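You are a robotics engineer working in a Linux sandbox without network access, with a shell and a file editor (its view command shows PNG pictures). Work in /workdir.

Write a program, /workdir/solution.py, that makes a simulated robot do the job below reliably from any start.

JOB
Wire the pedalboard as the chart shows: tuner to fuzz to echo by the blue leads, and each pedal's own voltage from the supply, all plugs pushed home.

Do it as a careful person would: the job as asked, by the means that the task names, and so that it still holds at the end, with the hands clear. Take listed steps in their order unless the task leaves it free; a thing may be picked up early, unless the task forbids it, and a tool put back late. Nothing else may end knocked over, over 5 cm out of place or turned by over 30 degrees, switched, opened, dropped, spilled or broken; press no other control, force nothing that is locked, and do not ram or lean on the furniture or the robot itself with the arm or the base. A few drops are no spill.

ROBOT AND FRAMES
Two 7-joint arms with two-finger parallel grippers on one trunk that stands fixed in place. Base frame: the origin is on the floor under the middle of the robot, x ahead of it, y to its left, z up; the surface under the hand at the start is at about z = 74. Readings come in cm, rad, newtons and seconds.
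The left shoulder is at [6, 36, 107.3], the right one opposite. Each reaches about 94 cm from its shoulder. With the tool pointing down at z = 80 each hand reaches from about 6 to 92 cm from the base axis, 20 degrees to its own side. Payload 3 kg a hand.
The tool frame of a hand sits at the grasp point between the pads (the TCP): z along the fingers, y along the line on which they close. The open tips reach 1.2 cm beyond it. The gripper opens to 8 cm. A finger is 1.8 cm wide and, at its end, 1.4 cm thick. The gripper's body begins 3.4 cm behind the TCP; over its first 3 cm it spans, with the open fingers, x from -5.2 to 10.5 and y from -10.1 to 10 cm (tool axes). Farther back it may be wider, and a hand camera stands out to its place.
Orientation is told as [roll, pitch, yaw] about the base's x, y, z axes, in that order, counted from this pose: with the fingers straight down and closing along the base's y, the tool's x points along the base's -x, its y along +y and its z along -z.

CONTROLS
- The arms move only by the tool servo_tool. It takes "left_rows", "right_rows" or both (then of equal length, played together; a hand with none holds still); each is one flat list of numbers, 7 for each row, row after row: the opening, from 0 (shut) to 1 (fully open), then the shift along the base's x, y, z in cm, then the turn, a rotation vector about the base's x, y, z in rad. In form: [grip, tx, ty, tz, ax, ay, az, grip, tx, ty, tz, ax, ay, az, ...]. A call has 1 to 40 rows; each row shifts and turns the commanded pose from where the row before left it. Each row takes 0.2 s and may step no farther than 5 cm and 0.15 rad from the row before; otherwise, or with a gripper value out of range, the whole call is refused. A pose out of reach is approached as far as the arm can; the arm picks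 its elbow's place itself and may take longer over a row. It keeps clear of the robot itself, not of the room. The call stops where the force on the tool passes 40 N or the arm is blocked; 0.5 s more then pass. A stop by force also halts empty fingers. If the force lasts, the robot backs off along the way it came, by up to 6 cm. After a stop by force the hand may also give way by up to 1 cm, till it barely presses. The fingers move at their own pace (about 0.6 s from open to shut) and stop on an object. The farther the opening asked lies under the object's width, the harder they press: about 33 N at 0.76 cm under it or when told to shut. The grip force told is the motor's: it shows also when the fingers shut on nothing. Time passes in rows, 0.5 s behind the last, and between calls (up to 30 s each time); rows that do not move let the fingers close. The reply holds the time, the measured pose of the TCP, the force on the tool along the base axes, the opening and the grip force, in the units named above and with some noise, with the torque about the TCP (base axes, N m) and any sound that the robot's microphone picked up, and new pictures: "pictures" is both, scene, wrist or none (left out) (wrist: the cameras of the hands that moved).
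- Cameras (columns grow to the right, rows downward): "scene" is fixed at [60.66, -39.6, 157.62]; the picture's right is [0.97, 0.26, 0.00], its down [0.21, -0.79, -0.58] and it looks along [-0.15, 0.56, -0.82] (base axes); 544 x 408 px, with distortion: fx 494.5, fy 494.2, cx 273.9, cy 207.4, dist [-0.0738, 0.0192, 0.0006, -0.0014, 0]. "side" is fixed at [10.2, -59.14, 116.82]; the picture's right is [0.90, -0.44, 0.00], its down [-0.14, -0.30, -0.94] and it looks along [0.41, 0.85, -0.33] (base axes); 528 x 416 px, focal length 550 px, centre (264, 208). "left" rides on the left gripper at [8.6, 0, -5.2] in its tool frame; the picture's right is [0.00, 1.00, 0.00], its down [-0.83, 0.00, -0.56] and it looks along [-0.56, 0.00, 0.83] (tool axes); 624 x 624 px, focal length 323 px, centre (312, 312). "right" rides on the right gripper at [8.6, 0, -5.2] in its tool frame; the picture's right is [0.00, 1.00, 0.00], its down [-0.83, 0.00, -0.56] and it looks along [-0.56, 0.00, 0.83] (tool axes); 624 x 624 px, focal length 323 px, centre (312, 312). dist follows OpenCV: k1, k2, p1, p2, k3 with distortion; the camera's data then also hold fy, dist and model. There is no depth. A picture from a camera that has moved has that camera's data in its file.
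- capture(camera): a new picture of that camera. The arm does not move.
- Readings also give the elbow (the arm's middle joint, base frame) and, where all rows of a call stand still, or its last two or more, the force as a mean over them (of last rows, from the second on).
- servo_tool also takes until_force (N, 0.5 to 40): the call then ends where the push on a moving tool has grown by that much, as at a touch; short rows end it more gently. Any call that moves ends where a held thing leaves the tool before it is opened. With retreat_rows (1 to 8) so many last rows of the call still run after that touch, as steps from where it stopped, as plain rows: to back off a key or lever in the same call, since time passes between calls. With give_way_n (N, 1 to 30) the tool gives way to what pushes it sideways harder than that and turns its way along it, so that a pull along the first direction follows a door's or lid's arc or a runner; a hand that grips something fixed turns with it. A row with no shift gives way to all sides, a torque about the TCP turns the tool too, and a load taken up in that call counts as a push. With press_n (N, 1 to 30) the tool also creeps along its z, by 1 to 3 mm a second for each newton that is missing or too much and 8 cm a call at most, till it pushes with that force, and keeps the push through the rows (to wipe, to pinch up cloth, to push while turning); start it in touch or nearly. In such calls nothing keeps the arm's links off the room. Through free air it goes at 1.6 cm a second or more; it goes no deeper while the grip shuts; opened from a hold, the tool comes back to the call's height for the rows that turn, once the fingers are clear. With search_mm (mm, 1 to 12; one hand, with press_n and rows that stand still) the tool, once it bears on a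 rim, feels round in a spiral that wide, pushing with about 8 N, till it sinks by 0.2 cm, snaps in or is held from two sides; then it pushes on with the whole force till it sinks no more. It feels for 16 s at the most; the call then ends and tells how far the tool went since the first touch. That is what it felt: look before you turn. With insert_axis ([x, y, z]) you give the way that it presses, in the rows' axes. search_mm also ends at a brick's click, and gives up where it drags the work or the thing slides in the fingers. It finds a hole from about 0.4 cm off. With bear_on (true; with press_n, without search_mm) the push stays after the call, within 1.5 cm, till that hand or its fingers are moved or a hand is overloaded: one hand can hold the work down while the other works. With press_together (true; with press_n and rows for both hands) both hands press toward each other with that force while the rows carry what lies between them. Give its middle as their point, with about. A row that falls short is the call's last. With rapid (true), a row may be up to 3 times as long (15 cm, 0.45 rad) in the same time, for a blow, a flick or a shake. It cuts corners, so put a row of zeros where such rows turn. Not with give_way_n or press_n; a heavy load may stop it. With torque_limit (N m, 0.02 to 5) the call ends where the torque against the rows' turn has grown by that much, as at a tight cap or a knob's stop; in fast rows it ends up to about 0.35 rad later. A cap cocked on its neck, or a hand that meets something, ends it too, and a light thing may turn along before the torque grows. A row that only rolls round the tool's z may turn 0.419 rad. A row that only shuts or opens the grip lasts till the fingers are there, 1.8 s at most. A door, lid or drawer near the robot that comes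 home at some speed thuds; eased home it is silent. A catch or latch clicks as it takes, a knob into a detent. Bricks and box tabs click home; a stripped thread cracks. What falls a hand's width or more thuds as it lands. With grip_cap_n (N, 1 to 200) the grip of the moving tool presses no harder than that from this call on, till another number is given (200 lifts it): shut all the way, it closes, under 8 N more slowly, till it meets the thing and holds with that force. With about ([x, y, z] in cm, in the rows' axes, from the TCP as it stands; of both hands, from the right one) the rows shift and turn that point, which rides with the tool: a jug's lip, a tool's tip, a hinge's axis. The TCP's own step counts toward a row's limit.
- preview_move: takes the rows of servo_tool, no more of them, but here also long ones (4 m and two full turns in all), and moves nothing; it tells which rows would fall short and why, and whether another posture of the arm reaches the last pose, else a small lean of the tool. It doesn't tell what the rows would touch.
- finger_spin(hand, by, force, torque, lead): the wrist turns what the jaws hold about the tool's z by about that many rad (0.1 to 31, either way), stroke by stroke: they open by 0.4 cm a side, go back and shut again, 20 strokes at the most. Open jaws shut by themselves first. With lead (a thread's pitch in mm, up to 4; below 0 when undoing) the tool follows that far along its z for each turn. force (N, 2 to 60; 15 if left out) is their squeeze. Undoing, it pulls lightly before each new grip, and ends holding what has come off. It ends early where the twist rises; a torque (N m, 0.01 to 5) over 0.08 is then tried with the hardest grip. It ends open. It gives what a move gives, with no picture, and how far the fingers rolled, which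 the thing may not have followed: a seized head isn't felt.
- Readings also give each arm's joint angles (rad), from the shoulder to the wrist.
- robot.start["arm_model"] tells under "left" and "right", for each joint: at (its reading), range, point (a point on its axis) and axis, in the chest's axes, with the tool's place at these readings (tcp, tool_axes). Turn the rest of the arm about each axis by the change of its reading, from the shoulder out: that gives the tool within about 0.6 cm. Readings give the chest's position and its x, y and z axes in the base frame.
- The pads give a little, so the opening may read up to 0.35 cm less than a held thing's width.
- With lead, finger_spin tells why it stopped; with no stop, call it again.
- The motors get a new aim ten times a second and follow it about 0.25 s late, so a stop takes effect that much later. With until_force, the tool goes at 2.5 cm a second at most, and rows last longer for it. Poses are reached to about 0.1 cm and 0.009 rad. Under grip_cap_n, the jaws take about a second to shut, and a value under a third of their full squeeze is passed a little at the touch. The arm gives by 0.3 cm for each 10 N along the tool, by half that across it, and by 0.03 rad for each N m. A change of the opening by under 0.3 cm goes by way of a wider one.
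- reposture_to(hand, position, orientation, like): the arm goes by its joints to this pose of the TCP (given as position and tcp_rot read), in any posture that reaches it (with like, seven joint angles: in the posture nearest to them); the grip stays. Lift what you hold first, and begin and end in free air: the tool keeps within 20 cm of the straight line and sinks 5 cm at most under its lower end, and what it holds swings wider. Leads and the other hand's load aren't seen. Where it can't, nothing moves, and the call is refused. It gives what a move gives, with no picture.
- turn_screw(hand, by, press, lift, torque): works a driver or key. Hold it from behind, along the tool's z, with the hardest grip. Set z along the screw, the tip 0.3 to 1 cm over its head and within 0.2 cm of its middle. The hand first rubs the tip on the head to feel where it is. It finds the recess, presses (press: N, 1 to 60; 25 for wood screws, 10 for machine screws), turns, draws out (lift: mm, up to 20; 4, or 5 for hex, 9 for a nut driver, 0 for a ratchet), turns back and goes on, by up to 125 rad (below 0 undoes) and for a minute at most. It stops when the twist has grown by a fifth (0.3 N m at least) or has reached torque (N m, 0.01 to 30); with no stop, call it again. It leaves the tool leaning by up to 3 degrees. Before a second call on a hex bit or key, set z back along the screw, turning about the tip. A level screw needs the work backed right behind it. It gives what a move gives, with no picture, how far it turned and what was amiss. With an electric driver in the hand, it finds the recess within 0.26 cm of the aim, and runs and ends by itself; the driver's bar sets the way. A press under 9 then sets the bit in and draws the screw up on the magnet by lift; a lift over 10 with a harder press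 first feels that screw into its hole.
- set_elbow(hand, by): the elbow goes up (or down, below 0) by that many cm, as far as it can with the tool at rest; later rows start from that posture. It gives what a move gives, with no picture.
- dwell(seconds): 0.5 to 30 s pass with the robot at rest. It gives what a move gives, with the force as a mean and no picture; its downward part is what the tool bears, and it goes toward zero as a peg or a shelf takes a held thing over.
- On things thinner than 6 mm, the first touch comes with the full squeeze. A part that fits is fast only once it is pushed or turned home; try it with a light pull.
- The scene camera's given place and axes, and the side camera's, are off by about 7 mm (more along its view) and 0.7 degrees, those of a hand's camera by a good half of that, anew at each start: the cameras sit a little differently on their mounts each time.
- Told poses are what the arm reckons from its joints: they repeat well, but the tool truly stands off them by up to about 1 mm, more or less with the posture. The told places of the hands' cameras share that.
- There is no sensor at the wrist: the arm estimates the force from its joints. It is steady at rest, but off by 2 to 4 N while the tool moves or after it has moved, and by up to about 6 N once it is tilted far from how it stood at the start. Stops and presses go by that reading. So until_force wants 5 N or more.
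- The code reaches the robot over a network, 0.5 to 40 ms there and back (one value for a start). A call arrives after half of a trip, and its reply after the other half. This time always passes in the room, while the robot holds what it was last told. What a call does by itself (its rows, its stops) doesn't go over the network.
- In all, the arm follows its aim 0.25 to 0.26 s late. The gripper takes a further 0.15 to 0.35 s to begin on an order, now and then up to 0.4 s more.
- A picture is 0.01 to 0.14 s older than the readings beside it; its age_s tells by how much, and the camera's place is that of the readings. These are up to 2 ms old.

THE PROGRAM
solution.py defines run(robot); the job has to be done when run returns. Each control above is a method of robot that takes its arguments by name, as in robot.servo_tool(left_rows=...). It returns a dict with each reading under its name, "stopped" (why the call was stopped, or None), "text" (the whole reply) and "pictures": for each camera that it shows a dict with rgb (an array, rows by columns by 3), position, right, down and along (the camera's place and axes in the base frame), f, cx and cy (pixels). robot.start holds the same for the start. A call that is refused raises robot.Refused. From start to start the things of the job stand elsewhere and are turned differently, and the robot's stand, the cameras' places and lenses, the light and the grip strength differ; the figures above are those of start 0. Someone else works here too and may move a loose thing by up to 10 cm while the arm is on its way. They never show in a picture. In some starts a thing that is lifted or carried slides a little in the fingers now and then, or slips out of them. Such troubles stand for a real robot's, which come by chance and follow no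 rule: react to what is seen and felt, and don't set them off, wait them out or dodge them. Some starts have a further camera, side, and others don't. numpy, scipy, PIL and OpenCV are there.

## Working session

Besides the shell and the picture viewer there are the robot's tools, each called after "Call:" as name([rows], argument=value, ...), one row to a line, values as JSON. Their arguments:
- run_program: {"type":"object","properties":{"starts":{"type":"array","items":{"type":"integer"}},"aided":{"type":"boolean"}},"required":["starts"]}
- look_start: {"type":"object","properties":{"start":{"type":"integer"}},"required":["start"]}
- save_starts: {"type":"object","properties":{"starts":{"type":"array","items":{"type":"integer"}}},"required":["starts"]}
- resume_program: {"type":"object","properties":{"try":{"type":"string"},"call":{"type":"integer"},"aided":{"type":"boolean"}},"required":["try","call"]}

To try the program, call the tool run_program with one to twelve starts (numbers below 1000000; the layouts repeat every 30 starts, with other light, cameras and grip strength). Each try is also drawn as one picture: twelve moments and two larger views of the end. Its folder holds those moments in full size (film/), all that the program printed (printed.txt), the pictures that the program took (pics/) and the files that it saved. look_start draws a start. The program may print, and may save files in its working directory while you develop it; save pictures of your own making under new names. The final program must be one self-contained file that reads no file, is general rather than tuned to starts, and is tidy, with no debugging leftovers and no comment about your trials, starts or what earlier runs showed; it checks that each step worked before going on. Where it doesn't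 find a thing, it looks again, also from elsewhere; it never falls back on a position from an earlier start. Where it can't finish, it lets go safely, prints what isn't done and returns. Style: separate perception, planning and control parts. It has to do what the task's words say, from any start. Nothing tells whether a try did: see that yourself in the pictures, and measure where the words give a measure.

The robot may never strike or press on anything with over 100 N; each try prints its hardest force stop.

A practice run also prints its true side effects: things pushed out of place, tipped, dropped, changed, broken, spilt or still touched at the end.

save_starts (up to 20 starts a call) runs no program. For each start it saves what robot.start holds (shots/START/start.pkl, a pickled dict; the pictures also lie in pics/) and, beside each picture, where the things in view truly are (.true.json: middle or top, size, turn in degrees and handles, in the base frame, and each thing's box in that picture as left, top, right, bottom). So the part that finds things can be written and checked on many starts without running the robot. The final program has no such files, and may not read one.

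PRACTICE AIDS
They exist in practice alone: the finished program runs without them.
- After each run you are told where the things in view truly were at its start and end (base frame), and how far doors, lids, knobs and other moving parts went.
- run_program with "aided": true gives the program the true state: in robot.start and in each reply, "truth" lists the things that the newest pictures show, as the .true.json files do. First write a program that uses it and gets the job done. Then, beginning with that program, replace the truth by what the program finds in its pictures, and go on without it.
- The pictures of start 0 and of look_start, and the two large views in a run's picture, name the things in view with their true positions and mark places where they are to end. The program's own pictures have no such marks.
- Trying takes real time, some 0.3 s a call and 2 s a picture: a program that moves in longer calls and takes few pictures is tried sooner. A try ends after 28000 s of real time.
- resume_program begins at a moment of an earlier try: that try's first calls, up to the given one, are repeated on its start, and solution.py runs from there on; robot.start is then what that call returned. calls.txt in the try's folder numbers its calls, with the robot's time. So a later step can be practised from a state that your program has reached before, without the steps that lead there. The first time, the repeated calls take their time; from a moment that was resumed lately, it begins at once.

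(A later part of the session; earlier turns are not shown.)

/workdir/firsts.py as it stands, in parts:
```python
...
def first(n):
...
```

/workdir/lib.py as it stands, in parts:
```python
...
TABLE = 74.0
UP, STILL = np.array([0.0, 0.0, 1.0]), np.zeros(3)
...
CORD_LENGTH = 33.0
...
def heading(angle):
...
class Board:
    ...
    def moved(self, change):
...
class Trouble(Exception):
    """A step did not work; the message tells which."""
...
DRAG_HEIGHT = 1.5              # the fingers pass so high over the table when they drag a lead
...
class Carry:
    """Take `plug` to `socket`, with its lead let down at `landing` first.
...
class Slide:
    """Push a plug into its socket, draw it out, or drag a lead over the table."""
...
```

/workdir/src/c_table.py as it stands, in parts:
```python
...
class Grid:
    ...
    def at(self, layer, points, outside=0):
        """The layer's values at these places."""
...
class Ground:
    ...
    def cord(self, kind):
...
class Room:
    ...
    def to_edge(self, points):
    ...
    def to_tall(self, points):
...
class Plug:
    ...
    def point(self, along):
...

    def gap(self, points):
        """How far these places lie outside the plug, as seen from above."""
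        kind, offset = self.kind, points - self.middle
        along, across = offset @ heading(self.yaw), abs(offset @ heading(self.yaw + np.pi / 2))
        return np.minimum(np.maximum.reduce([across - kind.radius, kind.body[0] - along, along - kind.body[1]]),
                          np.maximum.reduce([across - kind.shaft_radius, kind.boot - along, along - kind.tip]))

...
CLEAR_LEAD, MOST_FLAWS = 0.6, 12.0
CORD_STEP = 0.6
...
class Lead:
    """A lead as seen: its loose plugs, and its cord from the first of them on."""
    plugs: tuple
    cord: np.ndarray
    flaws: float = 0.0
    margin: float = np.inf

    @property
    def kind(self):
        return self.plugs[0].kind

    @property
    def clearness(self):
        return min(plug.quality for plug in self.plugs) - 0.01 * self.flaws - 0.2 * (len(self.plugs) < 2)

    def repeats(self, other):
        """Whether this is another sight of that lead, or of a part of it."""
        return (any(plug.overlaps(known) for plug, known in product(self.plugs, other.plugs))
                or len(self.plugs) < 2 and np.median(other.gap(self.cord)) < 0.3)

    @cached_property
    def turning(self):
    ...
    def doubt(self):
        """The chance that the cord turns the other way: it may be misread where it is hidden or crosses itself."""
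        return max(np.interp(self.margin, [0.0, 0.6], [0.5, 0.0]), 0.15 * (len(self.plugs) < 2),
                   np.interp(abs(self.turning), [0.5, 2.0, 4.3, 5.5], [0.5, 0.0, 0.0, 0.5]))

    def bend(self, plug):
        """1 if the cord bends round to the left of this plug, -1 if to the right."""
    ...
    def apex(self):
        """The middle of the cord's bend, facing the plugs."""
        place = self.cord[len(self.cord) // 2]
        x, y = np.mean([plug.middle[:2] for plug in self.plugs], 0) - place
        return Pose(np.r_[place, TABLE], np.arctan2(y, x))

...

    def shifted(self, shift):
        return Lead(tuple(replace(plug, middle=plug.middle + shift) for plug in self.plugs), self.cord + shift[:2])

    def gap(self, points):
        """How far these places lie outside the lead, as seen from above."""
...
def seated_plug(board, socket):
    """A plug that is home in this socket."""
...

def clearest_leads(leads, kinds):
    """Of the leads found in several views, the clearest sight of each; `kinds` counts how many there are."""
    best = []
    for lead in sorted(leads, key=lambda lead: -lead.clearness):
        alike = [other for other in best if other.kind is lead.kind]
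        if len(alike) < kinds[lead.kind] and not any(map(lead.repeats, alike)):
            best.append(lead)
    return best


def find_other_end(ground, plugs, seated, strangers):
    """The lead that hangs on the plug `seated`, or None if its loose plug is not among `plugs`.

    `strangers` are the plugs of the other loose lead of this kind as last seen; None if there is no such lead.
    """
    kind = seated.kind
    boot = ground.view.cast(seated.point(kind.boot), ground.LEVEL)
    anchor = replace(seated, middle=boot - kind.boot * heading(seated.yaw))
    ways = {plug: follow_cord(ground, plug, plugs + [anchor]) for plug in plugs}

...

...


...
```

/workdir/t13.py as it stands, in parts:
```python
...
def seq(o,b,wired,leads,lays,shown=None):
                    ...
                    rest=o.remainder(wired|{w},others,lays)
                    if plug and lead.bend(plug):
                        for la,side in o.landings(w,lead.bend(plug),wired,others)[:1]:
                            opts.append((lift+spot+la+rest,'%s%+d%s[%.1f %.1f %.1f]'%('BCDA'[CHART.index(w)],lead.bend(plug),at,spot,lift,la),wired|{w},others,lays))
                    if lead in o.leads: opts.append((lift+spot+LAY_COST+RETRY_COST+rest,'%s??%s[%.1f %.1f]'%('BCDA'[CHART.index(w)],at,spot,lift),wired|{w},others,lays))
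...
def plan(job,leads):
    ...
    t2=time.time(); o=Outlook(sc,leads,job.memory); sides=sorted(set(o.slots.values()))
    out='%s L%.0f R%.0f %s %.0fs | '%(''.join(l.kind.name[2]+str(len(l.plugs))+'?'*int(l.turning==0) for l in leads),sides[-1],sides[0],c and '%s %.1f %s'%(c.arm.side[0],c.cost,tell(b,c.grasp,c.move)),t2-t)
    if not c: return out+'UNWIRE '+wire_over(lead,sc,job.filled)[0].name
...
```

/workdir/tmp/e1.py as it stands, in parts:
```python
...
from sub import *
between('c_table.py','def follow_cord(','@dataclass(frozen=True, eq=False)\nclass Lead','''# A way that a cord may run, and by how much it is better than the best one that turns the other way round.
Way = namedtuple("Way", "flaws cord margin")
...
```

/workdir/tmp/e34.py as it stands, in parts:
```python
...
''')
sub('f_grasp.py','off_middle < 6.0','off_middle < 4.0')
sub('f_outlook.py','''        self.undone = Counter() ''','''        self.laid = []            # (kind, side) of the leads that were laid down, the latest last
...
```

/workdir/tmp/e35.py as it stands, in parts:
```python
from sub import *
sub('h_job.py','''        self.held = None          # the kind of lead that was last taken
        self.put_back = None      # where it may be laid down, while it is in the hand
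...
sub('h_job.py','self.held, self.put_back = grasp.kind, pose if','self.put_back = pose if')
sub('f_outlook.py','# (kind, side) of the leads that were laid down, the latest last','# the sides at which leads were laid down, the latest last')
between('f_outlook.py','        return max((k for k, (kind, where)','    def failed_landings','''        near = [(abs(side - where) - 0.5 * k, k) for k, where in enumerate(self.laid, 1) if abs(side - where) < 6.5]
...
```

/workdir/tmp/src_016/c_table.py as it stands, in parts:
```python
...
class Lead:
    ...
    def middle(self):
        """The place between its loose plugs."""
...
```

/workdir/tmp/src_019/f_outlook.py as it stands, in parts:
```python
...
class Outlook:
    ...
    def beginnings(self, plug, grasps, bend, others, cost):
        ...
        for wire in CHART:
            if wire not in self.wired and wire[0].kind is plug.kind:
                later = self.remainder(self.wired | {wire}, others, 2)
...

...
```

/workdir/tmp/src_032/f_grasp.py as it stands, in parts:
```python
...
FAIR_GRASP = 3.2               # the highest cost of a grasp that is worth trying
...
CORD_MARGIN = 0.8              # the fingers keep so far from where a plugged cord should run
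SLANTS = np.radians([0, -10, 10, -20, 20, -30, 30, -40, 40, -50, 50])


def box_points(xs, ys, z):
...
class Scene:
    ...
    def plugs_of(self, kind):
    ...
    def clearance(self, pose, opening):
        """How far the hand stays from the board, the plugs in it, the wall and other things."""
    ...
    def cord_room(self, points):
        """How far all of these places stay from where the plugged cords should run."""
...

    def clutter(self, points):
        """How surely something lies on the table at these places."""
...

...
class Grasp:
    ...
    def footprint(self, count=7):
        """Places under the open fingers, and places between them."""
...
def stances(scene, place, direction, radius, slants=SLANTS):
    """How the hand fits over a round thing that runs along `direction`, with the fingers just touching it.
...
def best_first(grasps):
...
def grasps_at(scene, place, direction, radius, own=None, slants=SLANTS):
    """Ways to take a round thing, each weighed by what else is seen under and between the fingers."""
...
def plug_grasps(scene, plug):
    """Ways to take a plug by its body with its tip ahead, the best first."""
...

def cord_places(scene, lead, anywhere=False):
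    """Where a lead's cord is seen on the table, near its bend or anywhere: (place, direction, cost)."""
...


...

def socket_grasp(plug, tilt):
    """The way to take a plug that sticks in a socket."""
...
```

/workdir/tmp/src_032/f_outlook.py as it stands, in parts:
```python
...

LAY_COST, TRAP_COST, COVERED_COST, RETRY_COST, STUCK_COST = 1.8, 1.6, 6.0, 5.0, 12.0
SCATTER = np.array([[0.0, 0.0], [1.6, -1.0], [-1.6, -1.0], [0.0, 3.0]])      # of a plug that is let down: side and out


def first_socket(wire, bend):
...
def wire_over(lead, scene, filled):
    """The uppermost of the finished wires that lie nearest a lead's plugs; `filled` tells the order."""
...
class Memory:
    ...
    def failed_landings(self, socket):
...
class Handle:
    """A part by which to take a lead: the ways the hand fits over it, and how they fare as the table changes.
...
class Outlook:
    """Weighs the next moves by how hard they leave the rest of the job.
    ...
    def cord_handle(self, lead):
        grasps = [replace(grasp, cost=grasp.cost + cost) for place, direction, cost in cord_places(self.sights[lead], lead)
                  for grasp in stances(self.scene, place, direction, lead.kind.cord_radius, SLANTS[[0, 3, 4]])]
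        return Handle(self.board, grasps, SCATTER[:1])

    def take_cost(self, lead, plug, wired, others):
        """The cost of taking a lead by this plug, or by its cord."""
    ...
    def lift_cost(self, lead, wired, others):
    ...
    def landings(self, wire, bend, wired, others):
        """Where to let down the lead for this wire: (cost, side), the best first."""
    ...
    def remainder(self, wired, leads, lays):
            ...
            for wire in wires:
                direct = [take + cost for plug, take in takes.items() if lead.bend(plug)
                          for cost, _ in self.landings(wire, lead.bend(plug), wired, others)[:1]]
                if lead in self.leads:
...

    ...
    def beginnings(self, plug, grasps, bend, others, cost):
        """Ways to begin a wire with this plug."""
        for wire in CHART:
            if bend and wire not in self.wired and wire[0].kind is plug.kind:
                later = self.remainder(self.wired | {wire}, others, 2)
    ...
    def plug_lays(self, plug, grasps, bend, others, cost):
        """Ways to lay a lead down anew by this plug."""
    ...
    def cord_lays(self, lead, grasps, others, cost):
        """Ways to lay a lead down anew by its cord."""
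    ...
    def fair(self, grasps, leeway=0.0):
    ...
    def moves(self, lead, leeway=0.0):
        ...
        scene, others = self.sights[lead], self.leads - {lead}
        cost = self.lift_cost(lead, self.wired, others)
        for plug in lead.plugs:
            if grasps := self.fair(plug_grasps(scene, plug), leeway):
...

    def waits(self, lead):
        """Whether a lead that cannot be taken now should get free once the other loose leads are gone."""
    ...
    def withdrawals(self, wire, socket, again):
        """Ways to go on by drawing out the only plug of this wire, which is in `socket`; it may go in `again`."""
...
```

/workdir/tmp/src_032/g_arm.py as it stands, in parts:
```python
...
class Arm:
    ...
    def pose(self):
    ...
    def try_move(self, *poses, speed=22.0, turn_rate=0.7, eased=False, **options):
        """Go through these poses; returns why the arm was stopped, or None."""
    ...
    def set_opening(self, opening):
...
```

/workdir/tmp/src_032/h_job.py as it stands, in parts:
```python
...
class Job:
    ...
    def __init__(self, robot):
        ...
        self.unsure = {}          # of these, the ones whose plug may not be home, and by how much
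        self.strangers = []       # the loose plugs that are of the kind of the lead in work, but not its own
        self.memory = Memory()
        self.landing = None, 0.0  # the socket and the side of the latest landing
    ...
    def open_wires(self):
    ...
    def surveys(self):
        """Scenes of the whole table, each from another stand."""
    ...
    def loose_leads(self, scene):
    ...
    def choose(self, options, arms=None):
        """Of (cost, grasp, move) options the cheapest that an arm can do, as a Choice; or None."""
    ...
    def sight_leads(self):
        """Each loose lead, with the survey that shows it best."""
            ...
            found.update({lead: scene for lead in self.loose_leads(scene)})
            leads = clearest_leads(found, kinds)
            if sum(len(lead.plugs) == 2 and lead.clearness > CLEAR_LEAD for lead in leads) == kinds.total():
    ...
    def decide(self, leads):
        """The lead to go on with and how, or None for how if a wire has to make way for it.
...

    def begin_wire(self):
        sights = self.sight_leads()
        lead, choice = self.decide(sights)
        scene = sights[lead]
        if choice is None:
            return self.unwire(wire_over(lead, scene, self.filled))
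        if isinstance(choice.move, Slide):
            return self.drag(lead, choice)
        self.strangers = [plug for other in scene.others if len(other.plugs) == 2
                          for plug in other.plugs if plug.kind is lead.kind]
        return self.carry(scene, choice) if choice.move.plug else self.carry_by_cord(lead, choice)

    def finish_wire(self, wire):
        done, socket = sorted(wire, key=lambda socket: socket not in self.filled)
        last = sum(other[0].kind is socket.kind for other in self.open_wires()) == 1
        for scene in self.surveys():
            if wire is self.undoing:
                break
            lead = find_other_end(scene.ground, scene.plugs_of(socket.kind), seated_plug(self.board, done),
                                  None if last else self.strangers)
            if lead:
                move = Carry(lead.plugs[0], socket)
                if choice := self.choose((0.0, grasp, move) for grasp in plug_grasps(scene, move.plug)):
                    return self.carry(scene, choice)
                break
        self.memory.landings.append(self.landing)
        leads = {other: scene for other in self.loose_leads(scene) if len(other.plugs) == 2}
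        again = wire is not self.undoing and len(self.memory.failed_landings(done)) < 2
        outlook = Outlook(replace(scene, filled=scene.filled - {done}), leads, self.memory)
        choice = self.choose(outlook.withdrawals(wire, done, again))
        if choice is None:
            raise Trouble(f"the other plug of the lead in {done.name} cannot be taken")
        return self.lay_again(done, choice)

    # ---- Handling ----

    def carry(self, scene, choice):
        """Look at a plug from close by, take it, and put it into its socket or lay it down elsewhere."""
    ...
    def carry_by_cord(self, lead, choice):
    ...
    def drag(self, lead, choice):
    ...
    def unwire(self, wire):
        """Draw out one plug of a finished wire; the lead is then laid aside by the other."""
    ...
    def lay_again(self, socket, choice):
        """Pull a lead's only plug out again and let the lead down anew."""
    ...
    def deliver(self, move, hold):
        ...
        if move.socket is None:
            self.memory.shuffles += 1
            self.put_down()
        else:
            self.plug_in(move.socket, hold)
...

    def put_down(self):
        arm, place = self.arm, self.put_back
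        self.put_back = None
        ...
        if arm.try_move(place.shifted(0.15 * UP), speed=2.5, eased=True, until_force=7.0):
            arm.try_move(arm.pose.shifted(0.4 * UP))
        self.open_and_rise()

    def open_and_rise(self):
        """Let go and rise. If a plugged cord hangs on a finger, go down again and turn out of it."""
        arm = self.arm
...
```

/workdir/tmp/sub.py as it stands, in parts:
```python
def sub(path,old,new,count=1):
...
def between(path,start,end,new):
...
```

View /workdir/tmp/a.png

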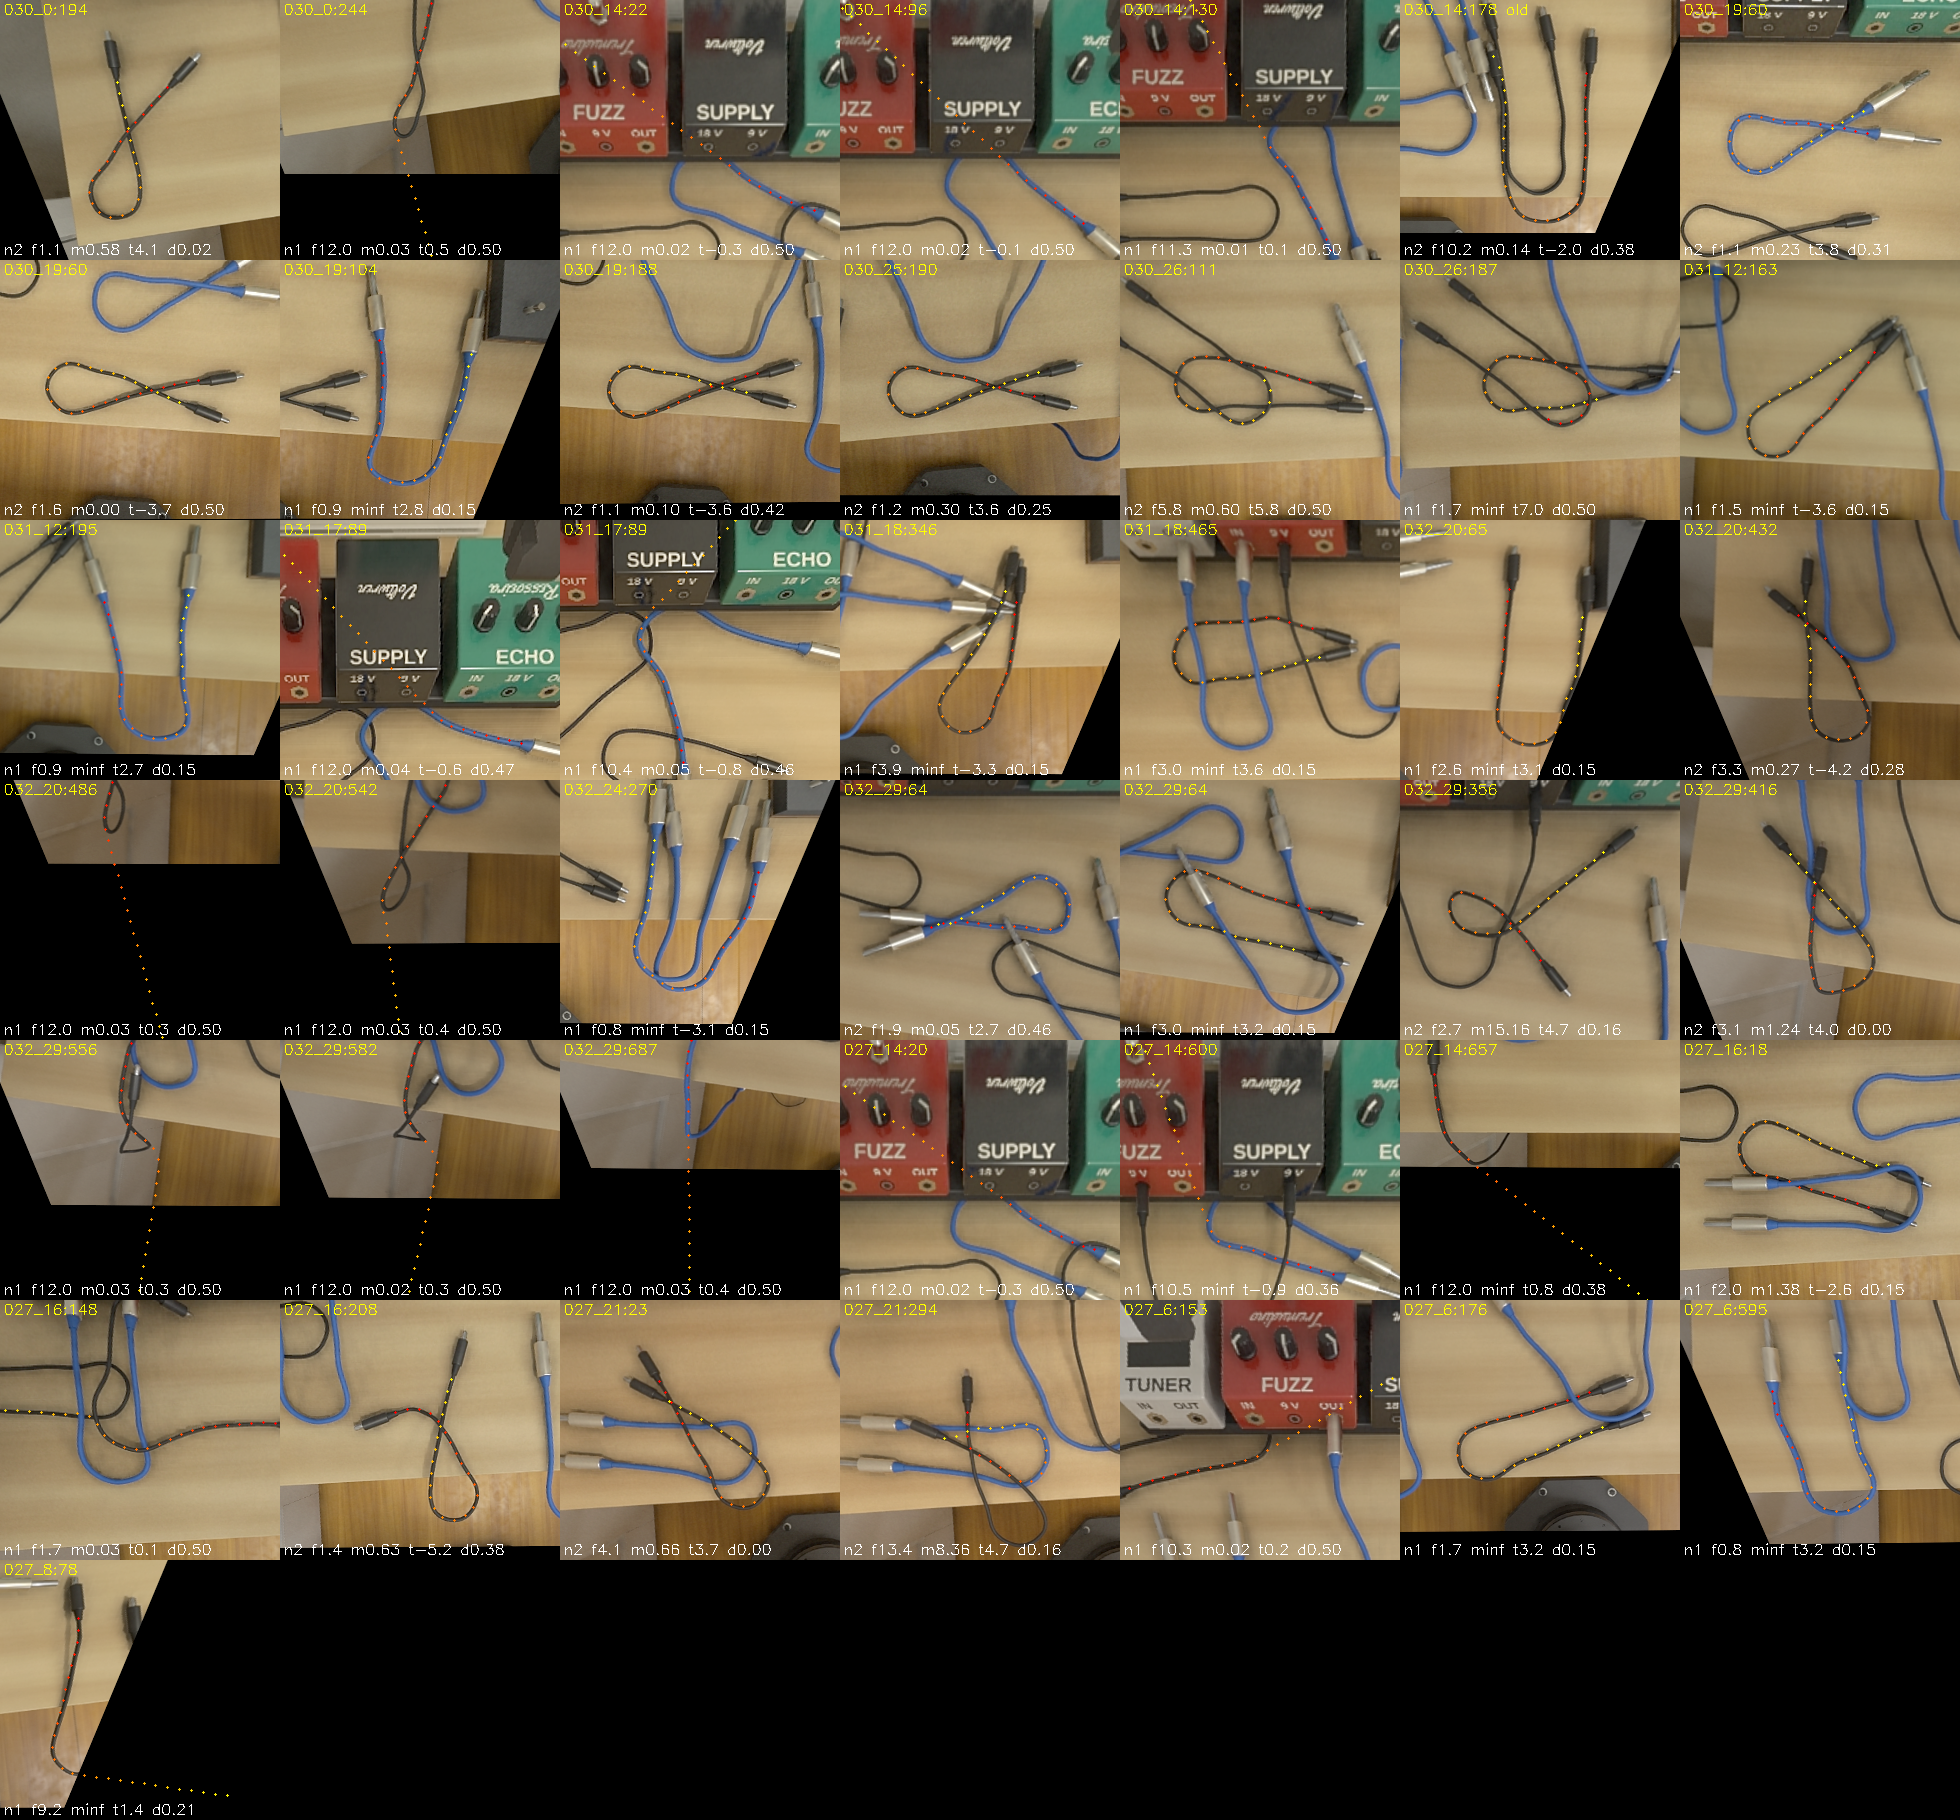

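```bash
cd /workdir && cat > tmp/e2.py <<'E'
import sys; sys.path.insert(0,'/workdir/tmp')
from sub import *
sub('c_table.py','''        return max(np.interp(self.margin, [0.0, 0.6], [0.5, 0.0]), 0.15 * (len(self.plugs) < 2),
                   np.interp(abs(self.turning), [0.5, 2.0, 4.3, 5.5], [0.5, 0.0, 0.0, 0.5]))
''','''        return max(np.interp(self.margin, [0.0, 0.6], [0.5, 0.0]), 0.0 if self.whole else 0.25,
                   np.interp(abs(self.turning), [0.5, 2.0, 3.5, 5.5], [0.5, 0.0, 0.0, 0.5]))
''')
sub('c_table.py','''    @property
    def clearness(self):''','''    @property
    def whole(self):
        """Whether all of its cord has been followed."""
        return len(self.plugs) == 2 or self.flaws < 0.4 * MOST_FLAWS

    @property
    def clearness(self):''')
sub('c_table.py','''        x, y = np.mean([plug.middle[:2] for plug in self.plugs], 0) - place
''','''        x, y = self.cord[[0, -1]].mean(0) - place
''')
between('c_table.py','    def shifted(self, shift):\n        return Lead(','    def gap(self, points):\n        """How far these places lie outside the lead','''    def dragged(self, place, shift):
        """The lead after its cord has been dragged from this place. The farther a part, the more it stays behind."""
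        away = CORD_STEP * abs(np.arange(len(self.cord)) - np.linalg.norm(self.cord - place[:2], axis=1).argmin())
        along = heading(self.apex.yaw) * (shift @ heading(self.apex.yaw))
        shifts = (np.outer(np.interp(away, [18.0, 24.0], [1.0, 0.0]), along)
                  + np.outer(np.interp(away, [7.0, 24.0], [1.0, 0.0]), shift - along))
        plugs = (replace(plug, middle=plug.middle + end) for plug, end in zip(self.plugs, shifts[[0, -1]]))
        return replace(self, plugs=tuple(plugs), cord=self.cord + shifts[:, :2])

''')
between('c_table.py','def clearest_leads','def find_other_end','''def distinct_leads(leads, kinds):
    """Of several sights of the leads, the first of each; `kinds` counts how many leads there are."""
    distinct = []
    for lead in leads:
        alike = [other for other in distinct if other.kind is lead.kind]
        if len(alike) < kinds[lead.kind] and not any(map(lead.repeats, alike)):
            distinct.append(lead)
    return distinct


''')
between('f_grasp.py','def cord_places(','def socket_grasp','''def cord_places(scene, lead, within):
    """Where a lead's cord is seen on the table, no farther than this from its middle: (place, direction, distance)."""
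    for k in range(3, len(lead.cord) - 3, 2):
        place, step = np.r_[lead.cord[k], TABLE], lead.cord[k + 1] - lead.cord[k - 1]
        off_middle = CORD_STEP * abs(k - len(lead.cord) / 2)
        if (off_middle < within and scene.room.to_edge(place) > 0.5
                and scene.ground.grid.at(scene.ground.cord(lead.kind), place) > 0.6):
            yield place, np.arctan2(step[1], step[0]), off_middle


def bend_places(scene, lead):
    """Where a lead can be lifted by the bend of its cord: (place, direction, cost)."""
    return [(place, direction + turn, 0.1 * off_middle) for turn in (0.0, np.pi) if lead.whole
            for place, direction, off_middle in cord_places(scene, lead, 4.0)]


def bend_grasps(scene, lead):
    """Ways to take a lead by the bend of its cord, the best first."""
    return best_first(replace(grasp, cost=grasp.cost + cost) for place, direction, cost in bend_places(scene, lead)
                      for grasp in grasps_at(scene, place, direction, lead.kind.cord_radius, slants=CORD_SLANTS))


''')
sub('f_grasp.py','''SLANTS = np.radians([0, -10, 10, -20, 20, -30, 30, -40, 40, -50, 50])
''','''SLANTS = np.radians([0, -10, 10, -20, 20, -30, 30, -40, 40, -50, 50])
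CORD_SLANTS = np.radians([0, -20, 20])
''')
sub('f_outlook.py','''LAY_COST, TRAP_COST, COVERED_COST, RETRY_COST, STUCK_COST = 1.8, 1.6, 6.0, 5.0, 12.0
''','''LAY_COST, TRAP_COST, COVERED_COST, RETRY_COST, MISREAD_COST, STUCK_COST = 1.8, 1.6, 6.0, 5.0, 8.0, 12.0
''')
between('f_outlook.py','        grasps = [replace(grasp, cost=grasp.cost + cost) for place','        return Handle(self.board, grasps, SCATTER[:1])','''        grasps = [replace(grasp, cost=grasp.cost + cost)
                  for place, direction, cost in bend_places(self.sights[lead], lead)
                  for grasp in stances(self.scene, place, direction, lead.kind.cord_radius, CORD_SLANTS)]
''')
sub('f_outlook.py','''                direct = [take + cost for plug, take in takes.items() if lead.bend(plug)
''','''                direct = [take + cost + MISREAD_COST * lead.doubt for plug, take in takes.items()
''')
sub('f_outlook.py','if bend and wire not in self.wired','if wire not in self.wired')
between('f_outlook.py','        cost = self.lift_cost(lead, self.wired, others)\n        for plug','    def waits(','''        cost, misread = self.lift_cost(lead, self.wired, others), MISREAD_COST * lead.doubt
        for plug in lead.plugs:
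            if grasps := self.fair(plug_grasps(scene, plug), leeway):
                yield from self.beginnings(plug, grasps, lead.bend(plug), others, cost + misread)
                yield from self.plug_lays(plug, grasps, lead.bend(plug), others, cost + misread)
        if grasps := self.fair(bend_grasps(scene, lead), leeway):
            yield from self.cord_lays(lead, grasps, others, cost + 0.3 * misread)

    def drag_cost(self, lead, moved):
        """How hard a lead will be to take when it has been dragged; infinite if that is no help."""
        room, others = self.scene.room, self.leads - {lead}
        plugs = np.array([plug.point([lead.kind.boot, lead.kind.tip]) for plug in (*moved.plugs, *lead.plugs)])
        after, before = np.split(np.minimum(room.to_edge(plugs), room.to_tall(plugs)).min(-1), 2)
        if (after < np.minimum(before - 0.3, 3.0)).any():
            return np.inf
        takes = [self.take_cost(moved, plug, self.wired, others) for plug in moved.plugs]
        return (min(takes) + 0.05 * sum(takes) + self.lift_cost(moved, self.wired, others)
                + 8.0 * np.mean(room.to_edge(moved.cord) < 0.0)) if min(takes) < 2 * FAIR_GRASP else np.inf

    def drags(self, lead, leeway):
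        """Ways to drag a lead by its cord, so that one of its plugs comes out into the open."""
        scene = self.sights[lead]
        for place, direction, _ in list(cord_places(scene, lead, CORD_LENGTH))[::2]:
            grasps = [grasp for turn in (0.0, np.pi) for grasp in self.fair(best_first(
                grasps_at(scene, place, direction + turn, lead.kind.cord_radius)), leeway)[:2]]
            for side, out in DRAGS:
                shift = self.board.shift(side, out)
                if able := [grasp for grasp in grasps if scene.can_drag(grasp, shift)]:
                    cost = self.drag_cost(lead, lead.dragged(place, shift)) + 0.08 * np.hypot(side, out)
                    yield from ((cost, grasp, Slide(shift + DRAG_HEIGHT * UP)) for grasp in able if cost < np.inf)

''')
sub('f_outlook.py','''# of a plug that is let down: side and out
''','''# of a plug that is let down: side and out
DRAGS = [shift for shift in product((-9.0, -4.5, 0.0, 4.5, 9.0), (-4.0, 0.0, 4.0, 8.0, 12.0)) if any(shift)]
''')
sub('f_grasp.py','''    def clutter(self, points):''','''    def can_drag(self, grasp, shift):
        """Whether the hand can make this shift low over the table."""
        way = (replace(grasp, pose=grasp.pose.shifted(share * shift)) for share in (1.0, 0.75, 0.5, 0.25))
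        return all(self.room.to_edge(step.pose.position) > 1.0 and self.clearance(step.pose, step.opening) > 0.3
                   and self.cord_room(step.footprint(3)[0]) > CORD_MARGIN for step in way)

    def clutter(self, points):''')
# job
sub('h_job.py','''        self.strangers = []       # the loose plugs that are of the kind of the lead in work, but not its own
''','''        self.waiting = {}         # the loose leads but the one in work, each with the scene that showed it last
''')
sub('h_job.py','leads = clearest_leads(found, kinds)','leads = distinct_leads(sorted(found, key=lambda lead: -lead.clearness), kinds)')
between('h_job.py','    def begin_wire(self):','    # ---- Handling ----','''    def begin_wire(self):
        self.waiting = self.sight_leads()
        lead, choice = self.decide(self.waiting)
        if choice is None:
            return self.unwire(wire_over(lead, self.waiting[lead], self.filled))
        scene = self.waiting.pop(lead)
        if isinstance(choice.move, Slide):
            return self.drag(lead, choice)
        return self.carry(scene, choice) if choice.move.plug else self.carry_by_cord(lead, choice)

    def finish_wire(self, wire):
        done, socket = sorted(wire, key=lambda socket: socket not in self.filled)
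        kinds = Counter(other[0].kind for other in self.open_wires() if other is not wire)
        strangers = [plug for lead in self.waiting if lead.kind is socket.kind and lead.whole for plug in lead.plugs]
        for scene in self.surveys():
            if wire is self.undoing:
                break
            lead = find_other_end(scene.ground, scene.plugs_of(socket.kind), seated_plug(self.board, done),
                                  strangers if kinds[socket.kind] else None)
            if lead:
                move = Carry(lead.plugs[0], socket)
                if choice := self.choose((0.0, grasp, move) for grasp in plug_grasps(scene, move.plug)):
                    return self.carry(scene, choice)
                break
        self.memory.landings.append(self.landing)
        sights = {lead: scene for lead in self.loose_leads(scene) if len(lead.plugs) == 2} | self.waiting
        self.waiting = {lead: sights[lead] for lead in distinct_leads(sights, kinds)}
        again = wire is not self.undoing and len(self.memory.failed_landings(done)) < 2
        outlook = Outlook(replace(scene, filled=scene.filled - {done}), self.waiting, self.memory)
        choice = self.choose(outlook.withdrawals(wire, done, again))
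        if choice is None:
            raise Trouble(f"the other plug of the lead in {done.name} cannot be taken")
        return self.lay_again(done, choice)

''')
sub('h_job.py','''            self.memory.shuffles += 1
            self.put_down()
''','''            self.memory.shuffles += 1
            self.put_down(wide=move.plug is None)
''')
sub('h_job.py','''    def put_down(self):
        arm, place''','''    def put_down(self, wide=False):
        """Lay down what the hand holds. A cord's bend may spring up; it slips past fingers that open wide."""
        arm, place''')
sub('h_job.py','''            arm.try_move(arm.pose.shifted(0.4 * UP))
        self.open_and_rise()
''','''            arm.try_move(arm.pose.shifted(0.4 * UP))
        if wide:
            arm.set_opening(3.6)
        self.open_and_rise()
''')
E
python tmp/e2.py && python build.py && sed -i "s/'?'\*int(l.turning==0)/'?'*int(l.doubt>0.15)/; s/if plug and lead.bend(plug):/if plug:/; s/opts.append((lift+spot+la+rest,/opts.append((lift+spot+la+rest+MISREAD_COST*lead.doubt,/" t13.py && cat src/g_arm.py && time python t13.py 032_start20:65 032_start20:281 032_start20:374 032_start20:432 032_start20:486 032_start24:104 032_start24:128 032_start24:395 032_start24:504 032_start29:64 032_start29:144 032_start29:244 032_start29:356 032_start29:504 032_start29:556
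```

```text
# ======================================================================================
# Control: one arm
# ======================================================================================

class Arm:
    """Moves one hand. Both arms share `readings`, the robot's newest reply, and the `sounds` heard lately."""
    ROW_TIME, MOST_ROWS = 0.2, 40
    PARKS = {"left": (38.0, 32.0), "right": (34.0, -42.0)}

    def __init__(self, robot, side, readings, sounds):
        self.robot, self.side, self.readings, self.sounds = robot, side, readings, sounds
        self.kinematics = Kinematics(readings["arm_model"][side], np.array(readings["chest position"]),
                                     readings["chest axes"])
        self.asked_opening = FULL_OPENING
        self.mount, self.calibrated = np.zeros(6), False

    def read(self, name):
        return np.array(self.readings[f"{self.side}_{name}"], float)

    @property
    def pose(self):
        _, pitch, yaw = self.read("tcp_rot")
        return Pose(self.read("position"), yaw, -pitch)

    @property
    def opening(self):
        return float(self.read("opening"))

    def note(self, reply):
        self.readings.update(reply)
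        self.sounds.update(sound for sound in ("snap", "pop") if sound in str(reply.get("heard", "")))

    def look(self):
        self.note(self.robot.capture(camera=self.side))
        return View(self.readings["pictures"][self.side], self.mount, self.opening)

    def send(self, steps, **options):
        """Run rows of shift and turn; returns why they were stopped, or None."""
        rows = [float(value) for step in steps for value in (self.asked_opening / FULL_OPENING, *step)]
        self.note(self.robot.servo_tool(**{f"{self.side}_rows": rows}, **options))
        return self.readings["stopped"]

    def try_move(self, *poses, speed=22.0, turn_rate=0.7, eased=False, **options):
        """Go through these poses; returns why the arm was stopped, or None."""
        start, steps = self.pose, []
        position = start.position
        axes = Rotation.from_euler("xyz", self.read("tcp_rot")).as_matrix() * [-1, 1, -1]
        for end in poses:
            for pose in glide(start, end, speed * self.ROW_TIME, turn_rate * self.ROW_TIME, eased):
                steps.append([*(pose.position - position), *Rotation.from_matrix(pose.axes @ axes.T).as_rotvec()])
                position, axes = pose.position, pose.axes
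            start = end
        for first in range(0, len(steps), self.MOST_ROWS):
            if self.send(steps[first:first + self.MOST_ROWS], **options):
                break
        return self.readings["stopped"]

    def move(self, *poses, within=1.0, **options):
        stopped = self.try_move(*poses, **options)
        if stopped or np.linalg.norm(self.pose.position - poses[-1].position) > within:
            raise Trouble(f"the {self.side} hand did not get there: {stopped or 'out of reach'}")

    def set_opening(self, opening):
        self.asked_opening = opening
        self.send([[0.0] * 6])

    def posture_for(self, poses):
        return self.kinematics.posture_for(self.read("joint angles"), self.pose, poses)

    def reaches(self, *poses):
        return self.posture_for(poses) is not None

    def prepare(self, *poses):
        """In free air, swing the elbow to where it suits all of these poses."""
        joints = self.posture_for(poses)
        if joints is None:
            raise Trouble(f"the {self.side} arm has no posture for this move")
        if abs(joints - self.read("joint angles")).max() > 0.01:
            self.reposture(self.read("position"), self.read("tcp_rot"), joints)

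    def reposture(self, position, orientation, joints):
        self.note(self.robot.reposture_to(hand=self.side, position=position.tolist(),
                                          orientation=orientation.tolist(), like=joints.tolist()))

    def travel(self, pose):
        """Go to a pose through free air. An arm that has wound itself up first goes back to its resting posture."""
        if not self.reaches(pose):
            self.try_move(self.pose.at_height(TABLE + 32.0))
            self.reposture(np.array([42.0, 16.0 * self.kinematics.outward, TABLE + 37.0]), STILL, self.kinematics.rest)
        self.prepare(pose)
        self.move(pose)

    def park(self):
        """Go up and aside, out of the other arm's way."""
        self.asked_opening = FULL_OPENING
        self.travel(Pose(np.array([*self.PARKS[self.side], TABLE + 37.0]), 0.0))
032_start20:65 u2a2u2a1 L22 R-25 l 5.1 CORD0.6 5,11 c0.1>LAY land -16 6s | C-1(18,9)[1.7 0.0 0.5] B-1(-13,9)[0.0 0.0 0.3] D-1(-23,9)[0.4 0.0 0.1] A+1(21,13)[0.0 0.0 0.1]
032_start20:281 u2a1 L22 R-25 l 1.2 blue 19,13 c0.0>fuzz in land 18 2s | D-1(-23,9)[0.5 0.0 0.1]
032_start20:374 a1 L22 R-25 l 2.0 black -23,9 c1.9>supply 18 V land -14 0s | 
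032_start20:432 a2? L22 R-25 l 6.7 black 20,12 c1.1>LAY land 23 0s | D-1(24,9)[0.9 0.0 0.1]
032_start20:486 a1? L22 R-25 l 4.5 black 17,20 c0.3>supply 18 V land -14 0s | 
032_start24:104 a2u2a2 L24 R-22 l 3.4 DRAG -16,6 c1.8 y0.6 by -0,4 3s | 
032_start24:128 u2a2a2 L24 R-22 None 3s | UNWIRE tuner out
032_start24:395 a2u2u1 L24 R-22 l 3.9 DRAG -7,14 c1.2 y-2.1 by -9,-0 3s | 
032_start24:504 a2a2u2u1 L24 R-22 l 8.6 black 13,11 c0.6>supply 9 V land 2 6s | B-1(-17,8)[0.0 2.8 0.3] D-1(14,15)[0.0 0.0 0.6] A+1(-27,11)[1.1 0.5 0.1]
032_start29:64 a2u2u2?a1 L22 R-25 l 7.6 CORD0.4 0,6 c0.9>LAY land 13 7s | lay(U-15,10)>20[0.0 1.8] B+1(-18,9)[0.0 0.3 0.1] C+1(9,9)[0.0 0.0 0.1] D-1(-25,18)[0.0 0.5 0.1] A+1(17,9)[0.0 0.0 0.1]
032_start29:144 u2?u2a1 L22 R-25 l 6.7 blue -19,10 c0.4>fuzz in land 19 4s | lay(U-15,10)>20[0.0 1.6] B-1(23,9)[0.0 0.0 1.1] D-1(-25,18)[0.0 0.5 0.1]
032_start29:244 a2u2? L22 R-25 l 7.1 CORD0.4 -8,15 c0.7>LAY land -25 2s | lay(U-15,10)>-15[0.0 1.6] B-1(-12,9)[0.0 0.0 0.4] D-1(-22,9)[2.0 0.0 0.1]
032_start29:356 a2?u2 L22 R-25 l 7.1 blue -20,11 c0.3>LAY land 22 2s | lay(-9,16)>-20[0.0 1.6] B-1(23,9)[0.0 0.0 0.4] D-1(-17,9)[0.0 0.0 0.1]
032_start29:504 a2 L22 R-25 l 7.2 CORD0.4 10,21 c3.1>LAY land -18 0s | D+1(-19,9)[0.0 0.0 5.1]
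032_start29:556 a1? L22 R-25 None 0s | UNWIRE tuner out
real	0m28.215s
user	0m53.405s
sys	0m0.978s
```

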